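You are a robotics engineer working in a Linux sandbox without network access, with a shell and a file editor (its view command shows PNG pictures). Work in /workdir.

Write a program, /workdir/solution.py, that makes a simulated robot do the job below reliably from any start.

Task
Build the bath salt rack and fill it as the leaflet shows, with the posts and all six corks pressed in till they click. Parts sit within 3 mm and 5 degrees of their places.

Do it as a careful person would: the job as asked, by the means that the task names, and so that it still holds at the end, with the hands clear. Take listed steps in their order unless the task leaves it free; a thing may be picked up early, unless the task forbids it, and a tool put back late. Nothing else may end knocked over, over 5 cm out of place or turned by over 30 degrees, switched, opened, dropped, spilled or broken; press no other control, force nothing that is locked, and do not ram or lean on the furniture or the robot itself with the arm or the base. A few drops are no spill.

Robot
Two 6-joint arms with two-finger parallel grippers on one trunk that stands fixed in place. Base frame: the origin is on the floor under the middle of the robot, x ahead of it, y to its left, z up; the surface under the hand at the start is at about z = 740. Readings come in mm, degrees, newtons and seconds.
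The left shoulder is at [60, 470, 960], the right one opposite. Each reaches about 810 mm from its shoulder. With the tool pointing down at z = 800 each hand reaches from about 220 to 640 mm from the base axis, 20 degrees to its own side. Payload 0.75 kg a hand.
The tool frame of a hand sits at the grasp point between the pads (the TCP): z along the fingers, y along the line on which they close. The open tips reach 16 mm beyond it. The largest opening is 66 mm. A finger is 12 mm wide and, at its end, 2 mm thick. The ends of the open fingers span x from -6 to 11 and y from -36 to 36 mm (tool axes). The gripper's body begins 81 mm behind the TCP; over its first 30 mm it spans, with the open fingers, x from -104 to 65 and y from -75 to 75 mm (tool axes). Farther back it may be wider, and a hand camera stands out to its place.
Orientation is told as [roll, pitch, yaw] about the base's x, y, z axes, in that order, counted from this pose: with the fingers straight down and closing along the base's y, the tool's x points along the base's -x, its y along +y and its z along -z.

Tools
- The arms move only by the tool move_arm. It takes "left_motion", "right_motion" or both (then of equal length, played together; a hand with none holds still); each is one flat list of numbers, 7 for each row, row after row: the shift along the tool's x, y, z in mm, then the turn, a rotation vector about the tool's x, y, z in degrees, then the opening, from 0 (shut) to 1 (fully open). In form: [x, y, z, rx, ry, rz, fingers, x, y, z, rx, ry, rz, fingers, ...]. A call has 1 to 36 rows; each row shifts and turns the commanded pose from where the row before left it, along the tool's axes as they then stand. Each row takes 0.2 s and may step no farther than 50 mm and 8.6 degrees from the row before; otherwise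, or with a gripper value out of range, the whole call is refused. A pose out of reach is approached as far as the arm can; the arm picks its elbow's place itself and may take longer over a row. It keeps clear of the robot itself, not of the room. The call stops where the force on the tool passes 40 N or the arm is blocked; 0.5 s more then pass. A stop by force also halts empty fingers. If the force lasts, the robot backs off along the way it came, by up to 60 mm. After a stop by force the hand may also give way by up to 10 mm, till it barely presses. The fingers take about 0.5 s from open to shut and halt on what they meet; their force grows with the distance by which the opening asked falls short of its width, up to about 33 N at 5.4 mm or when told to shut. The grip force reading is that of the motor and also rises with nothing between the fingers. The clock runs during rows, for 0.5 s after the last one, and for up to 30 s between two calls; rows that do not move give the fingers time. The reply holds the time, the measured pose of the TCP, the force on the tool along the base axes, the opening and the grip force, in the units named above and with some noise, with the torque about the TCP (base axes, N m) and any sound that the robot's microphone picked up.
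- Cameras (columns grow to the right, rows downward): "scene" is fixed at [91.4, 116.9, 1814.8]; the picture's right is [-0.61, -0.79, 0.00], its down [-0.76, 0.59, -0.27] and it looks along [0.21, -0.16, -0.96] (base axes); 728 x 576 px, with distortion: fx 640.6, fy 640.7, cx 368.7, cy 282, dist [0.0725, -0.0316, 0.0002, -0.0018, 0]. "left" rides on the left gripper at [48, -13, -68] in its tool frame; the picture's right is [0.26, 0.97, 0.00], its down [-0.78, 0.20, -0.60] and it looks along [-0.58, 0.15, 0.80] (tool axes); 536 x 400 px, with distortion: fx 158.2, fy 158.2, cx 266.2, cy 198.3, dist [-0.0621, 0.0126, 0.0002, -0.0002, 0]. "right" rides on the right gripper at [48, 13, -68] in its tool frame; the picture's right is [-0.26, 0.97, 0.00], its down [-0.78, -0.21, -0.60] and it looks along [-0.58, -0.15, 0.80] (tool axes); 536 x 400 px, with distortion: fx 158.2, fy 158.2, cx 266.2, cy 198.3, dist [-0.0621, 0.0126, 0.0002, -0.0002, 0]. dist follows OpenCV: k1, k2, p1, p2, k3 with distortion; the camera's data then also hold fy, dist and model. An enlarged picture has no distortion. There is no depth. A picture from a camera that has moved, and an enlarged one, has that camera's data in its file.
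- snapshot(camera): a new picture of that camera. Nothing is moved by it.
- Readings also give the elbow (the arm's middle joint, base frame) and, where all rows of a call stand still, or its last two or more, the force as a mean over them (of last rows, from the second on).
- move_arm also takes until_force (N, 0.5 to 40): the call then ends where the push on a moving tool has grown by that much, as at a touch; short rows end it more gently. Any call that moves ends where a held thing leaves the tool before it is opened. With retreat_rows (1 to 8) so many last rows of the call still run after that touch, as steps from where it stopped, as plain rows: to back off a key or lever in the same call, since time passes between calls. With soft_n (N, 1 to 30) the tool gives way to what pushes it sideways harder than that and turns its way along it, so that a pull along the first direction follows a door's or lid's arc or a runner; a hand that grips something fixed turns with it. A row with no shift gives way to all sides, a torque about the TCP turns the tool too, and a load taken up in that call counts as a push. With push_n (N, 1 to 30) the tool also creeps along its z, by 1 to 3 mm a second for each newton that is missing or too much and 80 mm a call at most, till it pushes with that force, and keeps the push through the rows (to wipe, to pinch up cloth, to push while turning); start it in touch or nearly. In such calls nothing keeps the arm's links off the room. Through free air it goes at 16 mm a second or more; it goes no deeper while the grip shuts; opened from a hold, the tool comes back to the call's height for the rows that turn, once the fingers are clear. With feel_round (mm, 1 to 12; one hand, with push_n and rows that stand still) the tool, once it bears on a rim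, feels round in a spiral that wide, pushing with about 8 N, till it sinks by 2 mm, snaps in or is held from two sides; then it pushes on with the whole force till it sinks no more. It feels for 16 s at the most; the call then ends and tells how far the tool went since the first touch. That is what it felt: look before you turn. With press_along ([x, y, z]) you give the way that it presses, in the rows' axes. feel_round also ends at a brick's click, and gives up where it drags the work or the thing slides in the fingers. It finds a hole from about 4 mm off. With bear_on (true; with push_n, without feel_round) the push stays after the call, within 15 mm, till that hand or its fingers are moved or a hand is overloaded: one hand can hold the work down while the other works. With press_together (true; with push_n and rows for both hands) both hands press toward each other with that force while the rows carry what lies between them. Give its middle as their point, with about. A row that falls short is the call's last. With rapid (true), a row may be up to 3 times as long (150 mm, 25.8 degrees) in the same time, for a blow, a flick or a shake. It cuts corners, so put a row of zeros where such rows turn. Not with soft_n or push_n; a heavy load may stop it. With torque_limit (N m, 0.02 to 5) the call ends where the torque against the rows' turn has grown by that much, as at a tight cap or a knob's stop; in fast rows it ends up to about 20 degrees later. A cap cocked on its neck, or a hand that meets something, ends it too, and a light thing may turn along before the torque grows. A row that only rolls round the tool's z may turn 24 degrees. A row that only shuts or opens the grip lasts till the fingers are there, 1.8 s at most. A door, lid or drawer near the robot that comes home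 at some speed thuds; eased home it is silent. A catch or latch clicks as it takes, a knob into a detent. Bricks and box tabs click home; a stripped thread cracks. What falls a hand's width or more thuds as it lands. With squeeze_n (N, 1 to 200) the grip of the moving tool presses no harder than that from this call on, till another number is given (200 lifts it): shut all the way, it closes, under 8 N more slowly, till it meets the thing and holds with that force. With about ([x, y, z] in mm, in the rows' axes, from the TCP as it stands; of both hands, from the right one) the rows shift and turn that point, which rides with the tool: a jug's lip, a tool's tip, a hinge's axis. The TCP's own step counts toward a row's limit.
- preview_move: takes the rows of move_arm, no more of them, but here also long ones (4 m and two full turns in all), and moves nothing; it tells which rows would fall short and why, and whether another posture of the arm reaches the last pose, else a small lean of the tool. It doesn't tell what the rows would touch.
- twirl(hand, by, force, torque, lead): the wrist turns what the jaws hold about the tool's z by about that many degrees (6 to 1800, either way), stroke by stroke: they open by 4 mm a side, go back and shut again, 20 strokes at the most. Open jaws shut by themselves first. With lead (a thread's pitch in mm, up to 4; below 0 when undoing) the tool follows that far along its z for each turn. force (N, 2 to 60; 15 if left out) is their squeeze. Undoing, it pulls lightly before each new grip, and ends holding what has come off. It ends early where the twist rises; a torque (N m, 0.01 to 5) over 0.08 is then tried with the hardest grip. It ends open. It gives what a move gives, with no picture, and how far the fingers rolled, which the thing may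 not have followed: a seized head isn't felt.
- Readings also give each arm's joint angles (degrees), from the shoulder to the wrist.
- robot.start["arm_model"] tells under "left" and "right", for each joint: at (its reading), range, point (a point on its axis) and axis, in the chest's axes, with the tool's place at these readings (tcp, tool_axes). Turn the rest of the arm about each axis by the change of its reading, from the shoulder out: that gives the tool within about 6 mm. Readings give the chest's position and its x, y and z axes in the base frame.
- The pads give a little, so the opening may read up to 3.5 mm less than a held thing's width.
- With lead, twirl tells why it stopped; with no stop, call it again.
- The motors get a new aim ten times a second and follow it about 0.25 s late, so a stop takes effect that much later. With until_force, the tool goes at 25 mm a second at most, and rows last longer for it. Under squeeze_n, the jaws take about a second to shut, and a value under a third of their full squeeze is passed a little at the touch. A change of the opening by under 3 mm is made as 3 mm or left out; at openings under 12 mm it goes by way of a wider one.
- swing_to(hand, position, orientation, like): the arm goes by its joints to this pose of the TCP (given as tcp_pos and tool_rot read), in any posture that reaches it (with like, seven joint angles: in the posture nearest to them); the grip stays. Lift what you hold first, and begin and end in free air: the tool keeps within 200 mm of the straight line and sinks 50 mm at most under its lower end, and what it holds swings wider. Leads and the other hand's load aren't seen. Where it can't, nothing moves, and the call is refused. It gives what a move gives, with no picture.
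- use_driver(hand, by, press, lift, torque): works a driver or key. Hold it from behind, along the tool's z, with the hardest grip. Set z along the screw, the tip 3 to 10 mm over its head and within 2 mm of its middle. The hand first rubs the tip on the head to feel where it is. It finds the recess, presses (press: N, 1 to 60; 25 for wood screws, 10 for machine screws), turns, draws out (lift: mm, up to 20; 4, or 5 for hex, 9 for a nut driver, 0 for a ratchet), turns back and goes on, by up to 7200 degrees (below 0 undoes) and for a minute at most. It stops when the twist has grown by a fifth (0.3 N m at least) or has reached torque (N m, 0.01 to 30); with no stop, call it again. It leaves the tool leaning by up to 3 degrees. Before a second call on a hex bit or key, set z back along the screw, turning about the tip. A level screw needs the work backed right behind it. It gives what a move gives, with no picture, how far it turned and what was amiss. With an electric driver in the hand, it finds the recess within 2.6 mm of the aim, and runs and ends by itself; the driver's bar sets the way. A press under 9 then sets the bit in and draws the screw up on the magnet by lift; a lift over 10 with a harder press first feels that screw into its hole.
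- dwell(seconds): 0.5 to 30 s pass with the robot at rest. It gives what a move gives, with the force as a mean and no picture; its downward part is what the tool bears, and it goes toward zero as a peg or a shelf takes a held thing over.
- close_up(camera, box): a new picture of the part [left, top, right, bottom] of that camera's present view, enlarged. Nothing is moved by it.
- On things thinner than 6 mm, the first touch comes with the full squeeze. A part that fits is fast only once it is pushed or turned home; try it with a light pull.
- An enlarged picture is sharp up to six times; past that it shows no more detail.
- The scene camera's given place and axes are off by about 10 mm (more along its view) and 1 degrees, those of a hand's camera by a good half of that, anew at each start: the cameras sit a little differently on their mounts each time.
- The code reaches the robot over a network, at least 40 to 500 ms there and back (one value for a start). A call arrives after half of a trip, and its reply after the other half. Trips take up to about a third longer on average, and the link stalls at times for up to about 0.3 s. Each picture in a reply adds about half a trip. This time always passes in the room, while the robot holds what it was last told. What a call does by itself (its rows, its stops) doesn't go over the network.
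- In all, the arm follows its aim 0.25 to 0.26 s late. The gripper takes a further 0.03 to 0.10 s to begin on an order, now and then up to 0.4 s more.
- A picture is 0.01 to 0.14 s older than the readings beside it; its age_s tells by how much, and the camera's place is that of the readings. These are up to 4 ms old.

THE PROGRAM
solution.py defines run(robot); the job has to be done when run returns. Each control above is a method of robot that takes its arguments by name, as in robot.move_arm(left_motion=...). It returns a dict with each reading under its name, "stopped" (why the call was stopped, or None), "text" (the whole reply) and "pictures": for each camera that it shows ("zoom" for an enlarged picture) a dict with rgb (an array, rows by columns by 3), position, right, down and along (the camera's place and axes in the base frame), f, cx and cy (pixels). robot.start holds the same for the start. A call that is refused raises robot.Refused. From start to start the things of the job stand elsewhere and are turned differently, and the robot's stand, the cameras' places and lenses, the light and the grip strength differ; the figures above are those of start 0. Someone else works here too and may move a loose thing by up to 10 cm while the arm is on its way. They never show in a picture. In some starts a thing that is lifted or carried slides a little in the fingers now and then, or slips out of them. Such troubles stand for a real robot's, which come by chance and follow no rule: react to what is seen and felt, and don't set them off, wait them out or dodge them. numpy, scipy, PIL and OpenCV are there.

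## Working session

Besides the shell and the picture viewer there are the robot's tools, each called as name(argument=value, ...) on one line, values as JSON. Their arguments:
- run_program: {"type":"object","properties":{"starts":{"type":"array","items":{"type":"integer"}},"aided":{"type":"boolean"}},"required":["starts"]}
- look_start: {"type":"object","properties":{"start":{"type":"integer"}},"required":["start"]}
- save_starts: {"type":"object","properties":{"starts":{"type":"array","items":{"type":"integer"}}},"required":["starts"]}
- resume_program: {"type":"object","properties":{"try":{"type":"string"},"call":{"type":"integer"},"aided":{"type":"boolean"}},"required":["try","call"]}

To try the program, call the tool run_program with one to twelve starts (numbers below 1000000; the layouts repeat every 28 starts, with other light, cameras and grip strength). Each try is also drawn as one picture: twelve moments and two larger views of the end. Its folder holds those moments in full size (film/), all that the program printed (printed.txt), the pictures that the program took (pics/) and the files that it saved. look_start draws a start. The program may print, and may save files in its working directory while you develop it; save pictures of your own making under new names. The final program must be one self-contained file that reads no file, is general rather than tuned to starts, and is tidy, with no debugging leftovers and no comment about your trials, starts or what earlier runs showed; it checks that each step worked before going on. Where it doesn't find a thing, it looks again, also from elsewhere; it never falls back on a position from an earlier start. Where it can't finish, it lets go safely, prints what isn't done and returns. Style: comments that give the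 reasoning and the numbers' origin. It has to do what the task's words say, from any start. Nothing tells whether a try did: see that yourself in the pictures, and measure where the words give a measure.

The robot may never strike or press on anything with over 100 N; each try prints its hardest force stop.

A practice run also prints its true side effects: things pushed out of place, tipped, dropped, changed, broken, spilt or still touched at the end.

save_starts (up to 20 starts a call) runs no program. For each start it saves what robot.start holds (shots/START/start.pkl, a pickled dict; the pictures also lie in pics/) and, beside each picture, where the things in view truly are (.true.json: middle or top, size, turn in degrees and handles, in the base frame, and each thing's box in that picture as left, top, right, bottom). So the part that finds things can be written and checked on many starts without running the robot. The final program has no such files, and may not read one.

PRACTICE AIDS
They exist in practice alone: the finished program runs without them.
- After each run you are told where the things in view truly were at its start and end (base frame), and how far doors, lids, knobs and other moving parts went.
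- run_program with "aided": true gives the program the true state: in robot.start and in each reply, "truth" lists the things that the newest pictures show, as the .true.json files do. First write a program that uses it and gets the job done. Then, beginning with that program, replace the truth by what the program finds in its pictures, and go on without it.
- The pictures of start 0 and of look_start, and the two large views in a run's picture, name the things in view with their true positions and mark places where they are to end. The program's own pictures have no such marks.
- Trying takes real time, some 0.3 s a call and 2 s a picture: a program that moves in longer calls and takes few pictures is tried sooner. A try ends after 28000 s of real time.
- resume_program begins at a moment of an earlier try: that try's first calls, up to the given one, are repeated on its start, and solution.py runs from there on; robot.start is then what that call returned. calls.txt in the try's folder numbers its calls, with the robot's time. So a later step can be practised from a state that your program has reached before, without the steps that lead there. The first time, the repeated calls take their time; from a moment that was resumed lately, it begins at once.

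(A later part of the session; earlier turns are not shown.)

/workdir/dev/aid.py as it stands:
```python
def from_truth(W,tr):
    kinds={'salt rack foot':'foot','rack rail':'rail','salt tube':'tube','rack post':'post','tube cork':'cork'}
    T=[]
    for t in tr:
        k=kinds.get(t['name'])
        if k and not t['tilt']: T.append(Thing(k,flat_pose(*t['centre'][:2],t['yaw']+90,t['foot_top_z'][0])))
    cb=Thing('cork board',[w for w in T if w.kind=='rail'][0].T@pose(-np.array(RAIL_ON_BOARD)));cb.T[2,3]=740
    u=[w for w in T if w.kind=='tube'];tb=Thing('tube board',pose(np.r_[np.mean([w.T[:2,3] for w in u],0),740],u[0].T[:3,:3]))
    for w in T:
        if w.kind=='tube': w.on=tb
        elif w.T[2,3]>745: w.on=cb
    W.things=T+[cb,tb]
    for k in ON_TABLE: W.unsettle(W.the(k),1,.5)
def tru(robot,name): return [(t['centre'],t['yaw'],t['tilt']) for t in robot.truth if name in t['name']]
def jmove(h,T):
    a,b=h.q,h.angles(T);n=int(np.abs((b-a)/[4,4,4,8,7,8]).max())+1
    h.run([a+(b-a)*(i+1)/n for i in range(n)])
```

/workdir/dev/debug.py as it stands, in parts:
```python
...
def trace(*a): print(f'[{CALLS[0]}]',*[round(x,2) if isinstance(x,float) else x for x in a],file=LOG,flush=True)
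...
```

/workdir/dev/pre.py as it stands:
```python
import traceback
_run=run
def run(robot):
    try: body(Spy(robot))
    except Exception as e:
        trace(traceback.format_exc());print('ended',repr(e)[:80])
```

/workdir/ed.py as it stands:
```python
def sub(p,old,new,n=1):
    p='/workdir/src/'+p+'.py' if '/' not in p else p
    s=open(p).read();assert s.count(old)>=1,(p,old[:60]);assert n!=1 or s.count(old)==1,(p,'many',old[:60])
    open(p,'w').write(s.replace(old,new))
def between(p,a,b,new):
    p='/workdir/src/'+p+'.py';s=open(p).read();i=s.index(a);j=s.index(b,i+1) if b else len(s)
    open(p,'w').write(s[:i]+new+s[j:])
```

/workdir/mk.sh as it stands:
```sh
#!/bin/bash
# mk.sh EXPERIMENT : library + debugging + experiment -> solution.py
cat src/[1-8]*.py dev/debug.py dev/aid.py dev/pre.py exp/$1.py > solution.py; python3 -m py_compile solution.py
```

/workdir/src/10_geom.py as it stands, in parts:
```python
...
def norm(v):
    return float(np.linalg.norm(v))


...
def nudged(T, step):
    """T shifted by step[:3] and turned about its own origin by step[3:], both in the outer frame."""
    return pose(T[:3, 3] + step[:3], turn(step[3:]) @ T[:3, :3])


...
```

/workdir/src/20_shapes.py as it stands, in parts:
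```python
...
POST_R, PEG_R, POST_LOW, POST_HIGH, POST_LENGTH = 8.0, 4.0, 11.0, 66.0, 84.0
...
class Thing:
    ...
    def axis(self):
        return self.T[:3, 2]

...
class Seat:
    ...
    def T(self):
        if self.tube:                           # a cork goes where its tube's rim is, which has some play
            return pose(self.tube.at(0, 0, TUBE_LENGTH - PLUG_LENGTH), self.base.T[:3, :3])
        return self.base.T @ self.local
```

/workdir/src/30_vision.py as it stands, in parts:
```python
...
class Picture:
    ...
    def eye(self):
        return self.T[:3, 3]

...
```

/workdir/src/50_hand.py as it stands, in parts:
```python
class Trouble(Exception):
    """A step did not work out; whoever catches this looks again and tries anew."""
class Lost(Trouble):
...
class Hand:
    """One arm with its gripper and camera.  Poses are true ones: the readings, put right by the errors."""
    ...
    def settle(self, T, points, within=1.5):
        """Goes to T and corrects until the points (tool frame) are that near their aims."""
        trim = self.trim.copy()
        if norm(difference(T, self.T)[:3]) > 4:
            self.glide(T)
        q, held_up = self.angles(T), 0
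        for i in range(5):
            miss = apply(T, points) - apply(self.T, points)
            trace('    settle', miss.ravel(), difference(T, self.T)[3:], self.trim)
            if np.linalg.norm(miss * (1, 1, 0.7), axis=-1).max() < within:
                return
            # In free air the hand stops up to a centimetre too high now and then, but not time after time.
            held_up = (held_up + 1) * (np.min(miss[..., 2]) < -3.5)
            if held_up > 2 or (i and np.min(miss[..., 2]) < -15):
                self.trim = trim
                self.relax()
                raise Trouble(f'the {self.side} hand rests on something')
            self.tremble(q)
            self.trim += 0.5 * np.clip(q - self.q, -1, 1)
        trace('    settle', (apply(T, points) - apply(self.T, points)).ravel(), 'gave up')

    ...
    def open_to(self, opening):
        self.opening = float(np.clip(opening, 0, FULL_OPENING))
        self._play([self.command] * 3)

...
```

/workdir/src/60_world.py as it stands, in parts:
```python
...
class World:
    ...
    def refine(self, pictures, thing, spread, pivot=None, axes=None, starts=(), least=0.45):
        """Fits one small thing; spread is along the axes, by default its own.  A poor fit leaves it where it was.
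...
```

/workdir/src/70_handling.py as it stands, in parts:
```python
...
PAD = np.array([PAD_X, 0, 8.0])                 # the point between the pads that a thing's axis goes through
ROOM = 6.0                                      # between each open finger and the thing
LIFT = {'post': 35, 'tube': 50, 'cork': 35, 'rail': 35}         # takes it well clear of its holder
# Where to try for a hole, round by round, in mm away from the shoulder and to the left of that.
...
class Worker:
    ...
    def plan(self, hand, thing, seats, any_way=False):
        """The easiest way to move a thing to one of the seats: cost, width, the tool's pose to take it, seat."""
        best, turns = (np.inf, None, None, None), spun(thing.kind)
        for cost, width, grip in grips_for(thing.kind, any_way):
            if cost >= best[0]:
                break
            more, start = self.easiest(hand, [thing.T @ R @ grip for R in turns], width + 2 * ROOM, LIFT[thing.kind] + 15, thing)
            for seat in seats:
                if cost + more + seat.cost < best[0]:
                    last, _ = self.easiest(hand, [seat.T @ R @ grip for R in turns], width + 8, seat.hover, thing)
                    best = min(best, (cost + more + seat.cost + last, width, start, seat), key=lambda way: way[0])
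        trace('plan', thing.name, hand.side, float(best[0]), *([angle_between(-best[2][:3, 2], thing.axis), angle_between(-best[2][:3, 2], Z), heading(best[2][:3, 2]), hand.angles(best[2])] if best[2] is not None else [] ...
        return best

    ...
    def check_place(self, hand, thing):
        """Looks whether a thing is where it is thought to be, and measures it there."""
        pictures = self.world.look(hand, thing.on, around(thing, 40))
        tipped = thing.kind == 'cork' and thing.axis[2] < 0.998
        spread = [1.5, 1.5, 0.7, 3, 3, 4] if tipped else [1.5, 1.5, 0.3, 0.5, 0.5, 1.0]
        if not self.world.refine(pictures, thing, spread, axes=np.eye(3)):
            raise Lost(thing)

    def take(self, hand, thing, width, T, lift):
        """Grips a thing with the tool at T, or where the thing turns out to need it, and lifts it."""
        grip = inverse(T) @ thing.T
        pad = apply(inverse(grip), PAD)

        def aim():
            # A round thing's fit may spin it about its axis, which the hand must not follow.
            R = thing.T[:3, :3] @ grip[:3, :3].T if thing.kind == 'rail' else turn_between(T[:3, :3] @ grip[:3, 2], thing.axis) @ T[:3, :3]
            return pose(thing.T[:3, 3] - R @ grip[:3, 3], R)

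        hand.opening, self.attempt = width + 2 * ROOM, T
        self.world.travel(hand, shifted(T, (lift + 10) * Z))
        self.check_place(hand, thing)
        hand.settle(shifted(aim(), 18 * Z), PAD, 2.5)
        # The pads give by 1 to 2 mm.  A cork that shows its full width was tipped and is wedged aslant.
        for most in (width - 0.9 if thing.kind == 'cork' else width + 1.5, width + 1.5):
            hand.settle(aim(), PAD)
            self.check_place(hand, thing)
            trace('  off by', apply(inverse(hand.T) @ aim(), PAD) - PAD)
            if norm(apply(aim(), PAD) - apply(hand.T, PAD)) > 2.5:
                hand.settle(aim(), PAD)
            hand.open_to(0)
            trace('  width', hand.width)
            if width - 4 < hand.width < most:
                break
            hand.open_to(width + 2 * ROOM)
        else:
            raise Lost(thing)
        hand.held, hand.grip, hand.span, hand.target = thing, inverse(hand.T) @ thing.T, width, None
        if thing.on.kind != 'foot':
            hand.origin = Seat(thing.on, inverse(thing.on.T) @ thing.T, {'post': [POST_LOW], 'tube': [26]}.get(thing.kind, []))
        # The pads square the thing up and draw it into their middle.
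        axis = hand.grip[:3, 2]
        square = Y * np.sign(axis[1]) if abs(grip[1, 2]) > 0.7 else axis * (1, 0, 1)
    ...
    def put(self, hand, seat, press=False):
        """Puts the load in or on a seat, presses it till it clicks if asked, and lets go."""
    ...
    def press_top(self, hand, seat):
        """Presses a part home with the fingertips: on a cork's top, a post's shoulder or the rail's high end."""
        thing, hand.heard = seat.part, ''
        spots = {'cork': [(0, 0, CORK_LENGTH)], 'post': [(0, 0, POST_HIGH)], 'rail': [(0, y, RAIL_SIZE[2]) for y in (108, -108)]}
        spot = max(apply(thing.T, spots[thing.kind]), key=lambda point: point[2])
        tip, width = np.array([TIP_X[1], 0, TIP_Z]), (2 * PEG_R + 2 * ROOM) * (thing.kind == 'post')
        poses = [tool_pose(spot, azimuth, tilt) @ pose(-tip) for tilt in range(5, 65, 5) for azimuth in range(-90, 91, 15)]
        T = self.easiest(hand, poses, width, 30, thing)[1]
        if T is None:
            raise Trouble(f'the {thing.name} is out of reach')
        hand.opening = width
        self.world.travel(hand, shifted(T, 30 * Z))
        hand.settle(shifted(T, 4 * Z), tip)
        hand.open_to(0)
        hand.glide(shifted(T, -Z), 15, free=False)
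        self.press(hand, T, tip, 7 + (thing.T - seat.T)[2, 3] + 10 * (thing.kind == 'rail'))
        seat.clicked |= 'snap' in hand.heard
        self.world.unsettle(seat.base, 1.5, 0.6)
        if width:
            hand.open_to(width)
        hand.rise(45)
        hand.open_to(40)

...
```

```bash
cd /workdir && python3 - <<'EOF'
from ed import *
between('50_hand','''            # In free air the hand stops up to''','''                self.trim = trim
''','''            # In free air the hand stops up to a centimetre too high now and then, but not time after time.
            high = -np.min(miss[..., 2])
            held_up = (held_up + high) * (high > 3.5)
            if i and held_up > 24:
''')
sub('70_handling','''ROOM = 6.0                                      # between each open finger and the thing
''','''ROOM = {'post': 10, 'tube': 10, 'cork': 6, 'rail': 6}           # beside each open finger; the arm strays by 5 mm
''')
sub('70_handling','width + 2 * ROOM, LIFT[thing.kind] + 15, thing)','width + 2 * ROOM[thing.kind], LIFT[thing.kind] + 15, thing)')
sub('70_handling','''        hand.opening, self.attempt = width + 2 * ROOM, T
''','''        opening = width + 2 * ROOM[thing.kind]
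        hand.opening, self.attempt = opening, T
''')
sub('70_handling','hand.open_to(width + 2 * ROOM)','hand.open_to(opening)')
sub('70_handling','(2 * PEG_R + 2 * ROOM) *','(2 * PEG_R + 12) *')
between('70_handling','''        tipped = thing.kind == 'cork' and''','''    def take(self''','''        tipped = thing.kind == 'cork' and thing.axis[2] < 0.998
        spreads = [[1.5, 1.5, 0.7, 3, 3, 4] if tipped else [1.5, 1.5, 0.3, 0.5, 0.5, 1.0]]
        if thing.kind == 'rail':                # one that has slipped out of the fingers lies askew
            spreads.append([6, 6, 2, 1.5, 4, 4])
        # A brown cork in a shadow shows no more than a third of its edges; where there is none, nothing fits.
        least = 0.3 if thing.kind == 'cork' else 0.45
        if not any(self.world.refine(pictures, thing, spread, axes=np.eye(3), least=least) for spread in spreads):
            raise Lost(thing)

''')
EOF
grep -n ROOM src/*.py | cut -c1-120; for d in runs/02[4-9]_* runs/03[0-9]_*; do grep -H -E "TROUBLE the (foot|cork board|tube board|post|rail|[a-z]+ tube)" $d/log.txt 2>/dev/null | cut -c6-110 | head -3; done; grep -h "refine cork" runs/03[67]*/log.txt | awk '$4<0.45{print $4}' | sort -n | tr '\n' ' '
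```

```text
src/70_handling.py:5:ROOM = {'post': 10, 'tube': 10, 'cork': 6, 'rail': 6}           # beside each open finger; the arm 
src/70_handling.py:81:            more, start = self.easiest(hand, [thing.T @ R @ grip for R in turns], width + 2 * ROOM
src/70_handling.py:113:        opening = width + 2 * ROOM[thing.kind]
024_start0/log.txt:[105] TROUBLE the post does not find its hole
024_start0/log.txt:[285] TROUBLE the purple tube does not find its hole
024_start0/log.txt:[310] TROUBLE the purple tube does not find its hole
024_start13/log.txt:[72] TROUBLE the cork board is not where it was
024_start22/log.txt:[230] TROUBLE the red tube does not find its hole
024_start22/log.txt:[289] TROUBLE the purple tube does not find its hole
024_start22/log.txt:[290] TROUBLE the purple tube is held so that it does not reach its place
024_start3/log.txt:[92] TROUBLE the foot is not where it was
024_start3/log.txt:[145] TROUBLE the red tube does not find its hole
024_start3/log.txt:[165] TROUBLE the red tube does not find its hole
024_start5/log.txt:[54] TROUBLE the foot is not where it was
024_start5/log.txt:[211] TROUBLE the foot is not where it was
024_start5/log.txt:[221] TROUBLE the foot is not where it was
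025_start64/log.txt:[406] TROUBLE the cork board is not where it was
025_start70/log.txt:[197] TROUBLE the orange tube is held so that it does not reach its place
025_start71/log.txt:[60] TROUBLE the foot is not where it was
025_start82/log.txt:[181] TROUBLE the red tube is not where it was
025_start82/log.txt:[195] TROUBLE the red tube is not where it was
027_start101/log.txt:[121] TROUBLE the post does not find its hole
027_start96/log.txt:[138] TROUBLE the post does not find its hole
036_start109/log.txt:[144] TROUBLE the post is not where it was
036_start120/log.txt:[70] TROUBLE the foot is not where it was
036_start120/log.txt:[177] TROUBLE the post is not where it was
036_start125/log.txt:[456] TROUBLE the foot is not where it was
0.0 0.0 0.35 0.35 0.42 0.43 0.43 0.44 0.44 
```

```bash
cd /workdir && ./L 036_start125 445 475 170 | grep -vE "rival|settle" | head -40; ./L 036_start120 60 80 170 | grep -vE "rival|settle" | head -20
```

```text
[446] DONE cork of the yellow tube
[446] CHECKPOINT cork of the green tube
[446] plan cork right inf
[446] plan cork right inf
[446] plan cork right 2.25 5.0 3.27 145.47 [  14.7   17.7  127.9    7.7   35.6 -137.1]
[446]  travel right [ 358.2 -377.5  825. ] 0.0 (0, 40) 18 [  14.7   10.4  126.5    6.9   44.2 -136.1] None
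[448]   locate right cork board 0.85 743 [0.4 0.7 0.1 0.1 0.4 0.1] [1.3 1.3 1.  0.3 0.3 0.3]
[448]   refine cork 0.76 63 [-1.   0.1 -0.   0.  -0.   0. ] [0.2 0.2 0.3 0.5 0.5 1. ]
[451]   locate right cork board 0.86 385 [-0.5 -0.4  0.5  0.  -0.   0. ] [0.6 0.6 0.6 0.1 0.1 0.1]
[451]   refine cork 0.67 66 [-0.1  0.5 -0.1 -0.  -0.1  0. ] [0.2 0.2 0.3 0.5 0.5 1. ]
[451]   off by [-0.2  1.6  0.3]
[452]   width 24.8
[453]  travel right [284.5 -72.4 912.6] 0.0 (0, 40) 17 [ 59.5  19.5  91.8   4.7  62.5 -11.6] 3.04
[456]   locate right foot 0.69 774 None None
[456] TROUBLE the foot is not where it was
[456] CHECKPOINT trouble
[457]  travel right [ 337.2 -500.  1040. ] 0.0 (0, 0) 19 [ -7.6 -18.5 113.2   3.6  79.3  -6.3] 0.26
[458]  travel left [ 309.    71.2 1103.8] 0.0 (0, 0) 22 [-64.7  16.5  61.8  17.2  94.6 -63.9] None
[460] spot foot 0.49 [292. -52.] -2.0
[460]   locate left foot 0.68 356 [-4.  -4.4 -0.1 -0.   0.2 -0.4] [9.7 7.5 1.  0.3 0.3 2.9]
[460]  travel left [ 238.6  -26.5 1011.6] 0.0 (0, 0) 5 [-74.   28.4  60.   11.4  84.8 -55.9] None
[462]   locate left foot 0.69 1179 [-1.6  0.1  0.3 -0.1 -0.2 -0.2] [1.4 1.6 1.  0.3 0.2 0.3]
[462]  travel left [ 260.  500. 1040.] 0.0 (0, 0) 23 [  9.5 -29.8 121.8  -0.8  89.7   8.1] None
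[463]  travel right [284.1 -72.  912.6] 0.0 (0, 0) 19 [ 58.2  20.9  89.6   7.8  65.6 -59. ] 0.72
[466]   locate right foot 0.71 786 [-1.4 -0.7  0.2  0.2 -0.   0. ] [1.6 1.6 1.  0.3 0.3 0.3]
[466]   refine cork 0.78 96 [ 0.8 -0.1 -1.1  0.1  0.7  0. ] [0.1 0.2 0.3 0.5 0.6 0.5]
[466]   refine green tube 0.62 60 [0.1 0.  0.  0.1 0.4 0. ] [0.2 0.3 0.2 0.2 0.2 0. ]
[466]   at [ 6.5 -0.9 31.6] [-0.5  1.  57.3] grip [ 0.4 -0.4 23.1]
[468]   locate right foot 0.72 243 [-0.2 -0.   0.2  0.1  0.  -0. ] [0.4 0.4 0.4 0.1 0.1 0.1]
[468]   refine cork 0.69 48 [-0.  -0.   0.1  0.1  0.1 -0. ] [0.1 0.2 0.3 0.6 0.6 0.5]
[468]   refine green tube 0.78 54 [0. 0. 0. 0. 0. 0.] [0.2 0.3 0.2 0.2 0.2 0. ]
[468]   at [ 4.2  0.  21.9] [-0.4  0.2 57.3] grip [ 0.3 -0.4 23. ]
[472]   enter cork 14 0 0 peck -0.6 -0.0 -5.52
[473]   enter cork 14 0 0 right -2.24 -0.92 -8.33
[474]   sunk [-0.9 -0.1  3.3] [-3.2 -3.8 -0.8]
[475]   press 4 [ 0.1 -2.6  1.5] [2.1 4.1 3. ] 24.8
[61] FOOT [551.4 -38.8] 2.52 [430.9 -33.7] 930.92 700.0 [372.4 258.1 104.3  69.4 221.3 153.1] [376.3 259.5 105.4  86.8 243.  223.7] 0
[61]  travel right [ 552.9 -110.8  816.7] 0.0 (130, 40) 22 [ 40.2  53.8  51.8 -13.3  62.7  38.8] None
[63]   locate right foot 1.0 397 [-0.1  0.1 -0.2  0.1  0.2  0. ] [1.4 1.4 1.1 0.3 0.3 0.3]
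[70]   locate right foot 0.16 346 None None
[70] TROUBLE the foot is not where it was
[70] CHECKPOINT trouble
[72]  travel right [ 338.1  -74.9 1104.7] 0.0 (0, 0) 10 [ 61.4  22.   52.4 -16.   98.   56. ] None
[74] spot foot 0.85 [464. -68.] -6.0
[74]   locate right foot 0.95 200 [ 1.3  1.2 -0.   0.   0.  -0.4] [7.6 9.8 1.1 0.3 0.3 2.9]
[74]  travel right [ 428.7  -82.6 1006.5] 0.0 (0, 0) 4 [ 50.4  32.6  53.1 -10.5  87.8  47.6] None
[76]   locate right foot 1.0 504 [ 0.1  0.8  0.1 -0.  -0.  -0. ] [1.8 1.9 1.  0.3 0.3 0.3]
[76] FOOT [465.4 -67.1] -6.43 [431.  -33.7] 822.1 700.15 [341.  229.9  76.6  45.6 201.9 184.8] [376.3 259.6 105.4  86.9 243.  223.8] 0
[76]  travel right [465.2 -67.1 816.4] 0.0 (0, 0) 6 [ 48.8  49.3  59.8 -11.9  65.3  56. ] None
[78]   locate right foot 1.0 458 [-0.6  0.3 -0.1 -0.   0.1 -0. ] [1.3 1.2 0.9 0.2 0.2 0.2]
```

```bash
cd /workdir && cat > dev/sl1.py <<'EOF'
import re,glob,sys,numpy as np
np.set_printoptions(suppress=True,precision=1)
def vecs(l): return [np.array([float(x) for x in m.split()]) for m in re.findall(r'\[([-\d\.\se]+)\]',l)[1:]]
for f in sorted(sum([glob.glob(f'runs/{r}_*/log.txt') for r in sys.argv[1:]],[])):
    out=[];prev=None;k=0
    for l in open(f):
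        if ' width ' in l: k=0
        if ' refine ' in l: 
            last=l if not(prev and 'refine' in prev and 'tube' in l and 'cork' in prev) else last
        if re.search(r'\]\s+at \[',l):
            v=vecs(last)[0];name=last.split('refine')[1].split('0.')[0].split('1.')[0].strip()
            if abs(v[2])>3.0 or abs(v[4])>(8 if 'cork' in name else 3): out.append(f"{l.split()[0]}{name}#{k} z{v[2]} sw{v[4]}")
            k+=1
        prev=l
    print(f[5:-8],'; '.join(out))
EOF
python3 dev/sl1.py 027 036 037
```

```text
027_start100 
027_start101 [107]post#2 z0.6 sw3.6; [380]cork#2 z1.3 sw8.4; [394]cork#3 z1.2 sw8.5
027_start102 [137]post#1 z0.4 sw5.6; [158]rail#0 z-5.5 sw-0.6; [240]red tube#0 z-1.6 sw-3.2; [293]blue tube#0 z-0.7 sw-3.2
027_start103 [44]cork#0 z3.1 sw-1.2
027_start85 [48]cork#0 z-9.5 sw-2.7; [50]cork#1 z4.7 sw-3.9; [226]purple tube#0 z-10.5 sw0.7
027_start88 
027_start90 
027_start91 
027_start93 
027_start95 [47]cork#0 z3.7 sw2.8
027_start96 
027_start99 [179]red tube#0 z-15.1 sw-0.9
036_start104 
036_start105 
036_start107 
036_start108 
036_start109 [128]post#1 z-5.3 sw-2.2
036_start110 
036_start111 
036_start120 
036_start121 
036_start125 
036_start130 [295]green tube#0 z-5.3 sw-0.2
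036_start131 [45]cork#0 z3.3 sw-0.6
037_start142 [187]yellow tube#0 z-14.1 sw0.0; [458]cork#0 z-3.6 sw0.0
037_start143 
037_start145 [114]post#2 z0.5 sw-9.2
037_start148 [162]rail#0 z-5.6 sw-0.1
037_start150 
037_start152 
037_start155 [379]cork#2 z-0.0 sw9.4
037_start156 [101]post#2 z0.6 sw-4.2
037_start157 [48]cork#0 z3.7 sw-3.2; [52]cork#1 z-3.4 sw2.5
037_start162 [510]cork#0 z-3.8 sw2.8
037_start164 
037_start165 [224]red tube#0 z-6.6 sw-1.0
```

```bash
cd /workdir && cat > exp/inject.py <<'EOF'
def body(robot):
    rng=np.random.default_rng(int(abs(robot.start['left_tcp_pos'][0]*10+robot.start['right_tcp_pos'][1]*1000)))
    drops={'rail':1,'tube':int(rng.integers(1,7)),'cork':int(rng.integers(2,7)),'post':int(rng.integers(1,7))}
    shifts={'post':int(rng.integers(1,5)),'tube':int(rng.integers(1,12)),'cork':int(rng.integers(1,12))}
    trace('FAULTS',drops,shifts)
    rise,approach,take=Hand.rise,Worker.approach,Worker.take
    armed=[False]
    def take2(w,hand,thing,*a):
        drops[thing.kind]-=1;armed[0]=drops[thing.kind]==0
        return take(w,hand,thing,*a)
    def rise2(h,by,speed=50.0):
        if armed[0] and h.held:
            armed[0]=False;rise(h,min(by,33),speed);h.open_to(h.span+8);h.open_to(0)
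            robot.snapshot(camera='scene')
            trace('INJECTED DROP',h.held.name,h.width,[t for t in tru(robot,h.held.kind) if norm(np.array(t[0][:2])-h.T[:2,3])<120])
            raise Trouble('injected: left the tool')
        return rise(h,by,speed)
    def approach2(w,hand,seat):
        k=hand.held.kind
        if k in shifts and seat.base.kind=='foot':
            shifts[k]-=1
            if shifts[k]==0:
                f=seat.base;d=np.r_[rng.uniform(-15,15),rng.uniform(-45,45),0,0,0,rng.uniform(-6,6)]
                w.world.put(f,nudged(f.T,d));trace('INJECTED SHIFT',k,d)
        return approach(w,hand,seat)
    Hand.rise,Worker.approach,Worker.take=rise2,approach2,take2
    _run(robot)
EOF
./mk.sh inject; sed -n 1,60p src/20_shapes.py
```

```text
# ----------------------------------------------------------------------------------------------
# The things.  Sizes are those of the kit, measured in enlarged pictures.  Flat things have their
# origin under their middle and their y along their length; round ones have it at their lower end.
# ----------------------------------------------------------------------------------------------
TABLE_Z = 740.0
FOOT_SIZE = (76.0, 262.0, 19.5)
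RAIL_SIZE = (42.0, 262.0, 10.0)
POST_Y = (120.0, -120.0)
PITCH = 36.0
TUBE_Y = (90.0, 54.0, 18.0, -18.0, -54.0, -90.0)     # left to right, seen from the label (at -x)
# The leaflet's order of the salts, with each one's place on the colour wheel.
HUES = {'red': 0, 'orange': 30, 'yellow': 55, 'green': 115, 'blue': 205, 'purple': 275}
TUBE_HOLE_R, PEG_HOLE_R, CORK_HOLE_R = 12.75, 4.45, 9.55
POST_R, PEG_R, POST_LOW, POST_HIGH, POST_LENGTH = 8.0, 4.0, 11.0, 66.0, 84.0
TUBE_R, TUBE_LENGTH, SALT_LEVEL = 12.0, 110.0, 91.0
CORK_R, PLUG_R, PLUG_LENGTH, CORK_LENGTH = 13.0, 9.2, 11.0, 24.0
PLATE = 7.0                                     # thickness of both boards
CORK_STRIP_TOP, TUBE_STRIP_TOP, RAIL_REST = 21.0, 33.0, 19.3
CORK_HOLES = [(x, y) for x in (-70.0, -10.0) for y in (100.0, 40.0, -20.0)]
POST_HOLES = [(-70.0, -90.0), (-10.0, -90.0)]
RAIL_ON_BOARD = (67.0, 0.0, RAIL_REST)
TUBE_HOLES = [(x, y) for x in (-45.0, 45.0) for y in (80.0, 0.0, -80.0)]
ON_TABLE = ('foot', 'cork board', 'tube board')
SPACING = 3.0                                   # between the points at which edges are looked for


class Shape:
    """A thing's solids (for hiding and collisions) and its edges (for finding it in pictures)."""

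    def __init__(self):
        self.boxes, self.drums = [], []
        self.fixed = np.zeros((0, 4, 3))        # per edge point: place, tangent, both faces' normals
        self.height = 0.0

    @property
    def radius(self):
        """Of a ball round the middle that holds it."""
        flat = max([norm(np.abs(m[:2]) + h[:2]) for m, h in self.boxes] + [drum[3] for drum in self.drums])
        return np.hypot(flat, self.height / 2)

    def _edge(self, points, tangents, first, second):
        rows = np.stack(np.broadcast_arrays(points, tangents, first, second), axis=1)
        self.fixed = np.concatenate([self.fixed, rows])

    def line(self, a, b, first, second):
        a, b = np.asarray(a, float), np.asarray(b, float)
        n = max(2, int(norm(b - a) / SPACING))
        self._edge(a + (np.arange(n)[:, None] + 0.5) / n * (b - a), unit(b - a), first, second)
        return self

    def circle(self, x, y, z, radius, cap, wall=1.0):
        """The edge between a face with normal cap * z and a wall that faces out (1) or in (-1)."""
        a = np.linspace(0, 2 * np.pi, int(max(16, 3 * radius)), endpoint=False)
        out = np.c_[np.cos(a), np.sin(a), 0 * a]
        self._edge((x, y, z) + radius * out, np.cross(Z, out), cap * Z, wall * out)
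        return self

    def box(self, x, y, z, size, edges=True):
        half = np.array(size) / 2
        middle = np.array([x, y, z + half[2]])
```

run_program(starts=[0,1,4,6,7,11,14,18], aided=true)

```text
start 0: the program ran to its end; ended at 1246 s after 602 calls; force stops 0; side effects: none; picture: runs/038_start0/film.png
truly, at the start (base frame, mm): salt rack foot middle [472.0, -2.0, 750.0], turned -94.0 degrees; rack rail middle [476.0, -310.0, 764.0], turned -89.0 degrees; salt tube middle [449.0, 299.0, 802.0], turned -89.0 degrees; salt tube middle [361.0, 217.0, 802.0], turned -89.0 degrees; salt tube middle [358.0, 377.0, 802.0], turned -89.0 degrees; salt tube middle [451.0, 219.0, 802.0], turned -89.0 degrees; salt tube middle [359.0, 297.0, 802.0], turned -89.0 degrees; salt tube middle [448.0, 379.0, 802.0], turned -89.0 degrees; rack post middle [341.0, -402.0, 792.0], turned -89.0 degrees; rack post middle [401.0, -401.0, 792.0], turned -89.0 degrees; tube cork middle [338.0, -212.0, 762.0], turned -89.0 degrees; tube cork middle [339.0, -272.0, 762.0], turned -89.0 degrees; tube cork middle [295.0, -347.0, 752.0], turned -168.0 degrees; tube cork middle [398.0, -211.0, 762.0], turned -89.0 degrees; tube cork middle [399.0, -271.0, 762.0], turned -89.0 degrees; tube cork middle [317.0, -148.0, 752.0], turned 152.0 degrees
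truly, at the end (base frame, mm): salt rack foot middle [326.0, -17.0, 750.0], turned -91.0 degrees; rack rail middle [326.0, -16.0, 820.0], turned 89.0 degrees; salt tube middle [329.0, 74.0, 807.0], turned 159.0 degrees; salt tube middle [328.0, 38.0, 807.0], turned 153.0 degrees; salt tube middle [326.0, 2.0, 807.0], turned 151.0 degrees; salt tube middle [326.0, -35.0, 807.0], turned 163.0 degrees; salt tube middle [325.0, -70.0, 807.0], turned -165.0 degrees; salt tube middle [325.0, -106.0, 807.0], turned -98.0 degrees; rack post middle [329.0, 103.0, 791.0], turned -114.0 degrees; rack post middle [324.0, -137.0, 791.0], turned -60.0 degrees; tube cork middle [328.0, 38.0, 864.0], turned -176.0 degrees; tube cork middle [326.0, -35.0, 864.0], turned -1.0 degrees; tube cork middle [325.0, -70.0, 864.0], turned 108.0 degrees; tube cork middle [329.0, 74.0, 864.0], turned 97.0 degrees; tube cork middle [326.0, 2.0, 864.0], turned 20.0 degrees; tube cork middle [325.0, -106.0, 864.0], turned 161.0 degrees
The rack is built and filled.

start 1: the program ran to its end; ended at 1344 s after 605 calls; force stops 0; side effects: none; picture: runs/038_start1/film.png
truly, at the start (base frame, mm): salt rack foot middle [421.0, -59.0, 750.0], turned -91.0 degrees; rack rail middle [437.0, -355.0, 764.0], turned -90.0 degrees; salt tube middle [400.0, 253.0, 802.0], turned -89.0 degrees; salt tube middle [311.0, 171.0, 802.0], turned -89.0 degrees; salt tube middle [308.0, 331.0, 802.0], turned -89.0 degrees; salt tube middle [401.0, 173.0, 802.0], turned -89.0 degrees; salt tube middle [310.0, 251.0, 802.0], turned -89.0 degrees; salt tube middle [398.0, 333.0, 802.0], turned -89.0 degrees; rack post middle [300.0, -445.0, 792.0], turned -90.0 degrees; rack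 post middle [360.0, -445.0, 792.0], turned -90.0 degrees; tube cork middle [257.0, -419.0, 752.0], turned 53.0 degrees; tube cork middle [255.0, -343.0, 752.0], turned -15.0 degrees; tube cork middle [300.0, -375.0, 762.0], turned -90.0 degrees; tube cork middle [256.0, -233.0, 752.0], turned 64.0 degrees; tube cork middle [335.0, -191.0, 752.0], turned 21.0 degrees; tube cork middle [360.0, -375.0, 762.0], turned -90.0 degrees
truly, at the end (base frame, mm): salt rack foot middle [280.0, -56.0, 750.0], turned -90.0 degrees; rack rail middle [280.0, -57.0, 820.0], turned 90.0 degrees; salt tube middle [280.0, 34.0, 807.0], turned 165.0 degrees; salt tube middle [281.0, -3.0, 807.0], turned -178.0 degrees; salt tube middle [280.0, -38.0, 807.0], turned 165.0 degrees; salt tube middle [281.0, -74.0, 807.0], turned 152.0 degrees; salt tube middle [281.0, -110.0, 807.0], turned -165.0 degrees; salt tube middle [280.0, -146.0, 807.0], turned -75.0 degrees; rack post middle [281.0, 64.0, 791.0], turned 65.0 degrees; rack post middle [280.0, -176.0, 791.0], turned -177.0 degrees; tube cork middle [281.0, -110.0, 864.0], turned 3.0 degrees; tube cork middle [281.0, -3.0, 864.0], turned -82.0 degrees; tube cork middle [280.0, -38.0, 864.0], turned -175.0 degrees; tube cork middle [280.0, 34.0, 864.0], turned 35.0 degrees; tube cork middle [280.0, -146.0, 864.0], turned -150.0 degrees; tube cork middle [281.0, -74.0, 864.0], turned -25.0 degrees
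truly, parts that move: kitchen scale tare button slides from 0 (shut) to 2 (open) mm: -0 at the start, -0 to -0 on the way, -0 at the end
The rack is built and filled.

start 4: the program ran to its end; ended at 1112 s after 570 calls; force stops 0; side effects: none; picture: runs/038_start4/film.png
truly, at the start (base frame, mm): salt rack foot middle [446.0, -1.0, 750.0], turned -83.0 degrees; rack rail middle [487.0, -305.0, 764.0], turned -90.0 degrees; salt tube middle [458.0, 298.0, 802.0], turned -91.0 degrees; salt tube middle [366.0, 220.0, 802.0], turned -91.0 degrees; salt tube middle [370.0, 380.0, 802.0], turned -91.0 degrees; salt tube middle [456.0, 218.0, 802.0], turned -91.0 degrees; salt tube middle [368.0, 300.0, 802.0], turned -91.0 degrees; salt tube middle [460.0, 378.0, 802.0], turned -91.0 degrees; rack post middle [350.0, -395.0, 792.0], turned -90.0 degrees; rack post middle [410.0, -395.0, 792.0], turned -90.0 degrees; tube cork middle [306.0, -201.0, 752.0], turned 3.0 degrees; tube cork middle [357.0, -143.0, 753.0], turned 179.0 degrees; tube cork middle [350.0, -325.0, 762.0], turned -90.0 degrees; tube cork middle [410.0, -205.0, 762.0], turned -90.0 degrees; tube cork middle [304.0, -311.0, 752.0], turned -29.0 degrees; tube cork middle [410.0, -325.0, 762.0], turned -90.0 degrees
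truly, at the end (base frame, mm): salt rack foot middle [330.0, -20.0, 750.0], turned -91.0 degrees; rack rail middle [330.0, -20.0, 820.0], turned 89.0 degrees; salt tube middle [332.0, 70.0, 807.0], turned 164.0 degrees; salt tube middle [331.0, 34.0, 807.0], turned 144.0 degrees; salt tube middle [331.0, -2.0, 807.0], turned 151.0 degrees; salt tube middle [330.0, -38.0, 807.0], turned 173.0 degrees; salt tube middle [329.0, -74.0, 807.0], turned 164.0 degrees; salt tube middle [329.0, -109.0, 807.0], turned 165.0 degrees; rack post middle [332.0, 100.0, 791.0], turned -114.0 degrees; rack post middle [328.0, -140.0, 791.0], turned -36.0 degrees; tube cork middle [332.0, 70.0, 864.0], turned -123.0 degrees; tube cork middle [329.0, -109.0, 864.0], turned -86.0 degrees; tube cork middle [330.0, -38.0, 864.0], turned 173.0 degrees; tube cork middle [331.0, 34.0, 864.0], turned 138.0 degrees; tube cork middle [331.0, -2.0, 864.0], turned -61.0 degrees; tube cork middle [329.0, -74.0, 864.0], turned 44.0 degrees
The rack is built and filled.

start 6: the program ran to its end; ended at 1140 s after 571 calls; force stops 0; side effects: none; picture: runs/038_start6/film.png
truly, at the start (base frame, mm): salt rack foot middle [370.0, -94.0, 750.0], turned -115.0 degrees; rack rail middle [435.0, -413.0, 764.0], turned -90.0 degrees; salt tube middle [404.0, 193.0, 802.0], turned -90.0 degrees; salt tube middle [314.0, 113.0, 802.0], turned -90.0 degrees; salt tube middle [314.0, 273.0, 802.0], turned -90.0 degrees; salt tube middle [314.0, 193.0, 802.0], turned -90.0 degrees; salt tube middle [404.0, 273.0, 802.0], turned -90.0 degrees; rack post middle [298.0, -504.0, 792.0], turned -90.0 degrees; rack post middle [358.0, -504.0, 792.0], turned -90.0 degrees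; tube cork middle [297.0, -314.0, 762.0], turned -90.0 degrees; tube cork middle [297.0, -374.0, 762.0], turned -90.0 degrees; tube cork middle [254.0, -469.0, 752.0], turned 58.0 degrees; tube cork middle [357.0, -314.0, 762.0], turned -90.0 degrees; tube cork middle [357.0, -374.0, 762.0], turned -90.0 degrees; tube cork middle [358.0, -434.0, 762.0], turned -90.0 degrees; cork and rail board middle [368.0, -414.0, 751.0], turned -90.0 degrees
truly, at the end (base frame, mm): salt rack foot middle [276.0, -91.0, 750.0], turned -91.0 degrees; rack rail middle [276.0, -91.0, 820.0], turned 89.0 degrees; salt tube middle [278.0, 0.0, 807.0], turned 165.0 degrees; salt tube middle [277.0, -37.0, 807.0], turned 175.0 degrees; salt tube middle [277.0, -72.0, 807.0], turned 158.0 degrees; salt tube middle [275.0, -108.0, 808.0], turned -96.0 degrees; salt tube middle [276.0, -144.0, 807.0], turned -164.0 degrees; salt tube middle [275.0, -180.0, 808.0], turned 140.0 degrees; rack post middle [277.0, 29.0, 791.0], turned -90.0 degrees; rack post middle [275.0, -211.0, 791.0], turned -20.0 degrees; tube cork middle [277.0, -37.0, 864.0], turned -149.0 degrees; tube cork middle [275.0, -108.0, 864.0], turned -157.0 degrees; tube cork middle [275.0, -180.0, 864.0], turned -75.0 degrees; tube cork middle [278.0, 0.0, 864.0], turned -135.0 degrees; tube cork middle [277.0, -72.0, 864.0], turned -35.0 degrees; tube cork middle [276.0, -144.0, 864.0], turned -170.0 degrees
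The rack is built and filled.

start 7: the program ran to its end; ended at 1134 s after 553 calls; force stops 0; side effects: none; picture: runs/038_start7/film.png
truly, at the start (base frame, mm): salt rack foot middle [446.0, -8.0, 750.0], turned -94.0 degrees; rack rail middle [480.0, -315.0, 764.0], turned -93.0 degrees; salt tube middle [463.0, 306.0, 802.0], turned -91.0 degrees; salt tube middle [372.0, 228.0, 802.0], turned -91.0 degrees; salt tube middle [375.0, 387.0, 802.0], turned -91.0 degrees; salt tube middle [462.0, 226.0, 802.0], turned -91.0 degrees; salt tube middle [373.0, 308.0, 802.0], turned -91.0 degrees; salt tube middle [465.0, 386.0, 802.0], turned -91.0 degrees; rack post middle [339.0, -398.0, 792.0], turned -93.0 degrees; rack post middle [399.0, -401.0, 792.0], turned -93.0 degrees; tube cork middle [305.0, -200.0, 752.0], turned 1.0 degrees; tube cork middle [339.0, -145.0, 752.0], turned -176.0 degrees; tube cork middle [342.0, -328.0, 762.0], turned -93.0 degrees; tube cork middle [379.0, -223.0, 761.0], turned 72.0 degrees; tube cork middle [405.0, -271.0, 762.0], turned -93.0 degrees; tube cork middle [402.0, -331.0, 762.0], turned -93.0 degrees
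truly, at the end (base frame, mm): salt rack foot middle [329.0, -18.0, 750.0], turned -91.0 degrees; rack rail middle [329.0, -19.0, 820.0], turned -91.0 degrees; salt tube middle [331.0, 72.0, 807.0], turned 152.0 degrees; salt tube middle [330.0, 36.0, 807.0], turned 164.0 degrees; salt tube middle [330.0, 0.0, 807.0], turned 153.0 degrees; salt tube middle [329.0, -36.0, 807.0], turned 164.0 degrees; salt tube middle [328.0, -72.0, 808.0], turned -177.0 degrees; salt tube middle [326.0, -108.0, 807.0], turned 159.0 degrees; rack post middle [331.0, 102.0, 791.0], turned -98.0 degrees; rack post middle [326.0, -138.0, 791.0], turned -43.0 degrees; tube cork middle [331.0, 72.0, 864.0], turned -89.0 degrees; tube cork middle [326.0, -108.0, 864.0], turned -124.0 degrees; tube cork middle [329.0, -36.0, 864.0], turned -145.0 degrees; tube cork middle [330.0, 36.0, 864.0], turned -41.0 degrees; tube cork middle [330.0, 0.0, 864.0], turned 178.0 degrees; tube cork middle [328.0, -72.0, 864.0], turned -22.0 degrees
The rack is built and filled.

start 11: the program ran to its end; ended at 1270 s after 589 calls; force stops 0; side effects: none; picture: runs/038_start11/film.png
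truly, at the start (base frame, mm): salt rack foot middle [537.0, -9.0, 750.0], turned -81.0 degrees; rack rail middle [587.0, -305.0, 764.0], turned -90.0 degrees; salt tube middle [565.0, 285.0, 802.0], turned -90.0 degrees; salt tube middle [475.0, 205.0, 802.0], turned -90.0 degrees; salt tube middle [475.0, 365.0, 802.0], turned -90.0 degrees; salt tube middle [565.0, 205.0, 802.0], turned -90.0 degrees; salt tube middle [475.0, 285.0, 802.0], turned -90.0 degrees; salt tube middle [565.0, 365.0, 802.0], turned -90.0 degrees; rack post middle [450.0, -395.0, 792.0], turned -90.0 degrees; rack post middle [510.0, -395.0, 792.0], turned -90.0 degrees; tube cork middle [444.0, -137.0, 752.0], turned 104.0 degrees; tube cork middle [404.0, -265.0, 752.0], turned -81.0 degrees; tube cork middle [450.0, -325.0, 762.0], turned -90.0 degrees; tube cork middle [510.0, -205.0, 762.0], turned -90.0 degrees; tube cork middle [510.0, -265.0, 762.0], turned -90.0 degrees; tube cork middle [510.0, -325.0, 762.0], turned -90.0 degrees
truly, at the end (base frame, mm): salt rack foot middle [429.0, -28.0, 750.0], turned -92.0 degrees; rack rail middle [428.0, -29.0, 820.0], turned 88.0 degrees; salt tube middle [431.0, 61.0, 807.0], turned -174.0 degrees; salt tube middle [431.0, 26.0, 807.0], turned -167.0 degrees; salt tube middle [430.0, -10.0, 807.0], turned 172.0 degrees; salt tube middle [428.0, -47.0, 807.0], turned -171.0 degrees; salt tube middle [427.0, -82.0, 807.0], turned -77.0 degrees; salt tube middle [426.0, -118.0, 808.0], turned 154.0 degrees; rack post middle [433.0, 92.0, 791.0], turned 9.0 degrees; rack post middle [424.0, -148.0, 791.0], turned -40.0 degrees; tube cork middle [426.0, -118.0, 864.0], turned 17.0 degrees; tube cork middle [431.0, 26.0, 864.0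], turned 157.0 degrees; tube cork middle [428.0, -47.0, 864.0], turned -23.0 degrees; tube cork middle [431.0, 61.0, 864.0], turned 156.0 degrees; tube cork middle [430.0, -10.0, 864.0], turned -38.0 degrees; tube cork middle [427.0, -82.0, 864.0], turned -17.0 degrees
The rack is built and filled.

start 14: the program ran to its end; ended at 1199 s after 567 calls; force stops 0; side effects: none; picture: runs/038_start14/film.png
truly, at the start (base frame, mm): salt rack foot middle [401.0, -52.0, 750.0], turned 135.0 degrees; rack rail middle [487.0, -355.0, 764.0], turned -90.0 degrees; salt tube middle [451.0, 237.0, 802.0], turned -89.0 degrees; salt tube middle [362.0, 156.0, 802.0], turned -89.0 degrees; salt tube middle [360.0, 316.0, 802.0], turned -89.0 degrees; salt tube middle [452.0, 157.0, 802.0], turned -89.0 degrees; salt tube middle [361.0, 236.0, 802.0], turned -89.0 degrees; salt tube middle [450.0, 317.0, 802.0], turned -89.0 degrees; rack post middle [350.0, -445.0, 792.0], turned -90.0 degrees; rack post middle [410.0, -445.0, 792.0], turned -90.0 degrees; tube cork middle [358.0, -194.0, 753.0], turned 0.0 degrees; tube cork middle [350.0, -315.0, 762.0], turned -90.0 degrees; tube cork middle [307.0, -378.0, 752.0], turned -145.0 degrees; tube cork middle [410.0, -255.0, 762.0], turned -90.0 degrees; tube cork middle [410.0, -315.0, 762.0], turned -90.0 degrees; tube cork middle [410.0, -375.0, 762.0], turned -90.0 degrees
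truly, at the end (base frame, mm): salt rack foot middle [326.0, -48.0, 750.0], turned 89.0 degrees; rack rail middle [326.0, -49.0, 820.0], turned 89.0 degrees; salt tube middle [324.0, -138.0, 807.0], turned -86.0 degrees; salt tube middle [325.0, -103.0, 807.0], turned -156.0 degrees; salt tube middle [325.0, -66.0, 808.0], turned 179.0 degrees; salt tube middle [326.0, -30.0, 807.0], turned 165.0 degrees; salt tube middle [327.0, 6.0, 807.0], turned 144.0 degrees; salt tube middle [327.0, 41.0, 807.0], turned 154.0 degrees; rack post middle [328.0, 72.0, 791.0], turned -120.0 degrees; rack post middle [324.0, -168.0, 791.0], turned 179.0 degrees; tube cork middle [352.0, -557.0, 753.0], turned 74.0 degrees; tube cork middle [326.0, -30.0, 864.0], turned 48.0 degrees; tube cork middle [307.0, -378.0, 752.0], turned -145.0 degrees; tube cork middle [327.0, 41.0, 864.0], turned 156.0 degrees; tube cork middle [327.0, 6.0, 864.0], turned 19.0 degrees; tube cork middle [407.0, -375.0, 768.0], turned -93.0 degrees
Stopped: the cork is not where it was.
Not done: cork of the red tube, cork of the orange tube, cork of the yellow tube

start 18: the program ran to its end; ended at 1413 s after 605 calls; force stops 0; side effects: none; picture: runs/038_start18/film.png
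truly, at the start (base frame, mm): salt rack foot middle [503.0, 36.0, 750.0], turned -91.0 degrees; rack rail middle [537.0, -255.0, 764.0], turned -90.0 degrees; salt tube middle [503.0, 325.0, 802.0], turned -92.0 degrees; salt tube middle [410.0, 248.0, 802.0], turned -92.0 degrees; salt tube middle [417.0, 408.0, 802.0], turned -92.0 degrees; salt tube middle [500.0, 245.0, 802.0], turned -92.0 degrees; salt tube middle [413.0, 328.0, 802.0], turned -92.0 degrees; salt tube middle [507.0, 405.0, 802.0], turned -92.0 degrees; rack post middle [400.0, -345.0, 792.0], turned -90.0 degrees; tube cork middle [400.0, -155.0, 762.0], turned -90.0 degrees; tube cork middle [360.0, -110.0, 752.0], turned 34.0 degrees; tube cork middle [344.0, -244.0, 753.0], turned -108.0 degrees; tube cork middle [460.0, -155.0, 762.0], turned -90.0 degrees; tube cork middle [417.0, -110.0, 752.0], turned -55.0 degrees; tube cork middle [460.0, -275.0, 762.0], turned -90.0 degrees; salt tube board middle [458.0, 327.0, 757.0], turned -92.0 degrees
truly, at the end (base frame, mm): salt rack foot middle [365.0, 21.0, 750.0], turned -91.0 degrees; rack rail middle [365.0, 22.0, 820.0], turned 89.0 degrees; salt tube middle [366.0, 111.0, 807.0], turned 167.0 degrees; salt tube middle [367.0, 75.0, 807.0], turned 167.0 degrees; salt tube middle [366.0, 39.0, 807.0], turned 146.0 degrees; salt tube middle [366.0, 3.0, 807.0], turned -172.0 degrees; salt tube middle [365.0, -32.0, 807.0], turned -84.0 degrees; salt tube middle [365.0, -68.0, 807.0], turned 162.0 degrees; rack post middle [367.0, 141.0, 791.0], turned 34.0 degrees; rack post middle [364.0, -99.0, 791.0], turned -83.0 degrees; tube cork middle [367.0, 75.0, 864.0], turned -160.0 degrees; tube cork middle [365.0, -68.0, 864.0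], turned 133.0 degrees; tube cork middle [366.0, 111.0, 864.0], turned 66.0 degrees; tube cork middle [366.0, 39.0, 864.0], turned 147.0 degrees; tube cork middle [365.0, -32.0, 864.0], turned -60.0 degrees; tube cork middle [366.0, 3.0, 864.0], turned 38.0 degrees
The rack is built and filled.
```

```bash
cd /workdir; for d in runs/038_*; do echo "== $d"; grep -E "TROUBLE|INJECTED" $d/log.txt | grep -v "injected: left" | cut -c1-170; done
```

```text
== runs/038_start0
[137] INJECTED DROP rail 0.0 [([474.0, -310.0, 764.0], -89.0, 0)]
[174] INJECTED SHIFT tube [-8.5 25.   0.   0.   0.  -1.2]
[209] INJECTED DROP orange tube 0.0 [([361.0, 217.0, 802.0], -89.0, 0), ([451.0, 219.0, 802.0], -89.0, 0), ([359.0, 297.0, 802.0], -89.0, 0)]
[410] INJECTED DROP cork 0.0 [([338.0, -213.0, 762.0], -89.0, 0), ([338.0, -272.0, 762.0], -89.0, 0), ([398.0, -272.0, 762.0], -89.0, 0)]
[482] INJECTED SHIFT cork [ 12.4 -37.5   0.    0.    0.   -3.9]
[485] TROUBLE the foot is not where it was
== runs/038_start1
[154] INJECTED DROP rail 0.0 [([436.0, -355.0, 764.0], -90.0, 0)]
[195] INJECTED SHIFT tube [-10.4  -2.3   0.    0.    0.   -3.3]
[326] INJECTED DROP green tube 0.0 [([402.0, 172.0, 802.0], -90.0, 0)]
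[489] INJECTED DROP cork 0.0 [([257.0, -419.0, 752.0], 53.0, 0), ([358.0, -375.0, 762.0], -90.0, 0)]
[571] INJECTED SHIFT cork [13.  -1.   0.   0.   0.   2.1]
== runs/038_start11
[111] INJECTED DROP post 6.4 [([509.0, -395.0, 793.0], -71.0, 0)]
[152] INJECTED DROP rail 0.0 [([585.0, -305.0, 764.0], -90.0, 0)]
[298] INJECTED DROP blue tube 0.0 [([565.0, 205.0, 802.0], -90.0, 0), ([476.0, 285.0, 802.0], -89.0, 0)]
[337] INJECTED SHIFT tube [  7.  -42.6   0.    0.    0.   -0.9]
[337] TROUBLE the green tube is held so that it does not reach its place
[363] TROUBLE the foot is not where it was
[433] INJECTED DROP cork 0.0 [([395.0, -281.0, 753.0], -28.0, 90), ([449.0, -324.0, 762.0], -90.0, 0), ([510.0, -265.0, 762.0], -90.0, 0)]
[559] INJECTED SHIFT cork [ -0.9 -41.5   0.    0.    0.    4.5]
[562] TROUBLE the foot is not where it was
== runs/038_start14
[83] INJECTED SHIFT post [ -2.2 -31.2   0.    0.    0.    2.6]
[86] TROUBLE the foot is not where it was
[125] INJECTED DROP post 15.1 [([409.0, -441.0, 803.0], -87.0, 11)]
[169] INJECTED DROP rail 0.0 [([490.0, -355.0, 764.0], -90.0, 0)]
[344] INJECTED DROP purple tube 0.0 [([450.0, 317.0, 802.0], -90.0, 0)]
[394] INJECTED SHIFT cork [-12.5  27.5   0.    0.    0.    2.4]
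[397] TROUBLE the foot is not where it was
[482] INJECTED DROP cork 0.0 [([307.0, -378.0, 752.0], -145.0, 0), ([407.0, -375.0, 768.0], -93.0, 23)]
[500] TROUBLE the cork is not where it was
[519] TROUBLE the cork is not where it was
[535] TROUBLE the cork is not where it was
[549] TROUBLE the cork is not where it was
[566] TROUBLE the cork is not where it was
== runs/038_start18
[135] INJECTED SHIFT post [ 2.  24.4  0.   0.   0.   2. ]
[162] INJECTED DROP rail 0.0 [([534.0, -257.0, 764.0], -90.0, 0)]
[317] INJECTED DROP blue tube 0.0 [([413.0, 328.0, 802.0], -91.0, 0)]
[455] INJECTED DROP cork 0.0 [([458.0, -155.0, 762.0], -91.0, 0)]
[508] INJECTED SHIFT cork [-12.  -24.3   0.    0.    0.    2.9]
== runs/038_start4
[116] INJECTED DROP post 6.7 [([410.0, -395.0, 793.0], -90.0, 0)]
[130] INJECTED SHIFT post [  2.1 -21.6   0.    0.    0.    2.3]
[156] INJECTED DROP rail 0.0 [([485.0, -306.0, 764.0], -90.0, 0)]
[220] INJECTED DROP orange tube 0.0 [([458.0, 298.0, 802.0], -91.0, 0), ([365.0, 220.0, 802.0], -92.0, 0), ([456.0, 218.0, 802.0], -91.0, 0), ([368.0, 300.0, 802.0], -91.
[282] INJECTED SHIFT tube [ 1.9 -5.3  0.   0.   0.  -3.9]
[358] INJECTED DROP cork 0.0 [([295.0, -190.0, 752.0], 27.0, 67), ([410.0, -205.0, 762.0], -90.0, 0), ([304.0, -311.0, 752.0], -29.0, 0)]
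== runs/038_start6
[58] INJECTED DROP post 6.5 [([299.0, -504.0, 793.0], -89.0, 0), ([359.0, -504.0, 792.0], -89.0, 0)]
[101] INJECTED SHIFT post [ 9.7  4.1  0.   0.   0.  -5.3]
[138] TROUBLE the right arm stopped: stopped in row 5 (right hand): the held thing left the tool; the commanded pose is now the measured one
[297] INJECTED DROP green tube 0.0 [([405.0, 113.0, 802.0], -90.0, 0)]
[421] INJECTED DROP cork 0.0 [([296.0, -375.0, 762.0], -89.0, 0), ([356.0, -374.0, 762.0], -88.0, 0), ([357.0, -434.0, 762.0], -89.0, 0)]
== runs/038_start7
[57] TROUBLE the foot is not where it was
[113] INJECTED SHIFT post [ -3.3 -19.    0.    0.    0.   -1.3]
[141] INJECTED DROP rail 0.0 [([479.0, -315.0, 764.0], -93.0, 0)]
[159] TROUBLE the foot is not where it was
[169] TROUBLE the foot is not where it was
[179] TROUBLE the foot is not where it was
[282] INJECTED DROP purple tube 0.4 [([372.0, 308.0, 802.0], -90.0, 0), ([458.0, 385.0, 804.0], -91.0, 6)]
[434] INJECTED DROP cork 0.0 [([342.0, -328.0, 762.0], -93.0, 0), ([405.0, -270.0, 771.0], -93.0, 64), ([401.0, -332.0, 762.0], -93.0, 0)]
```

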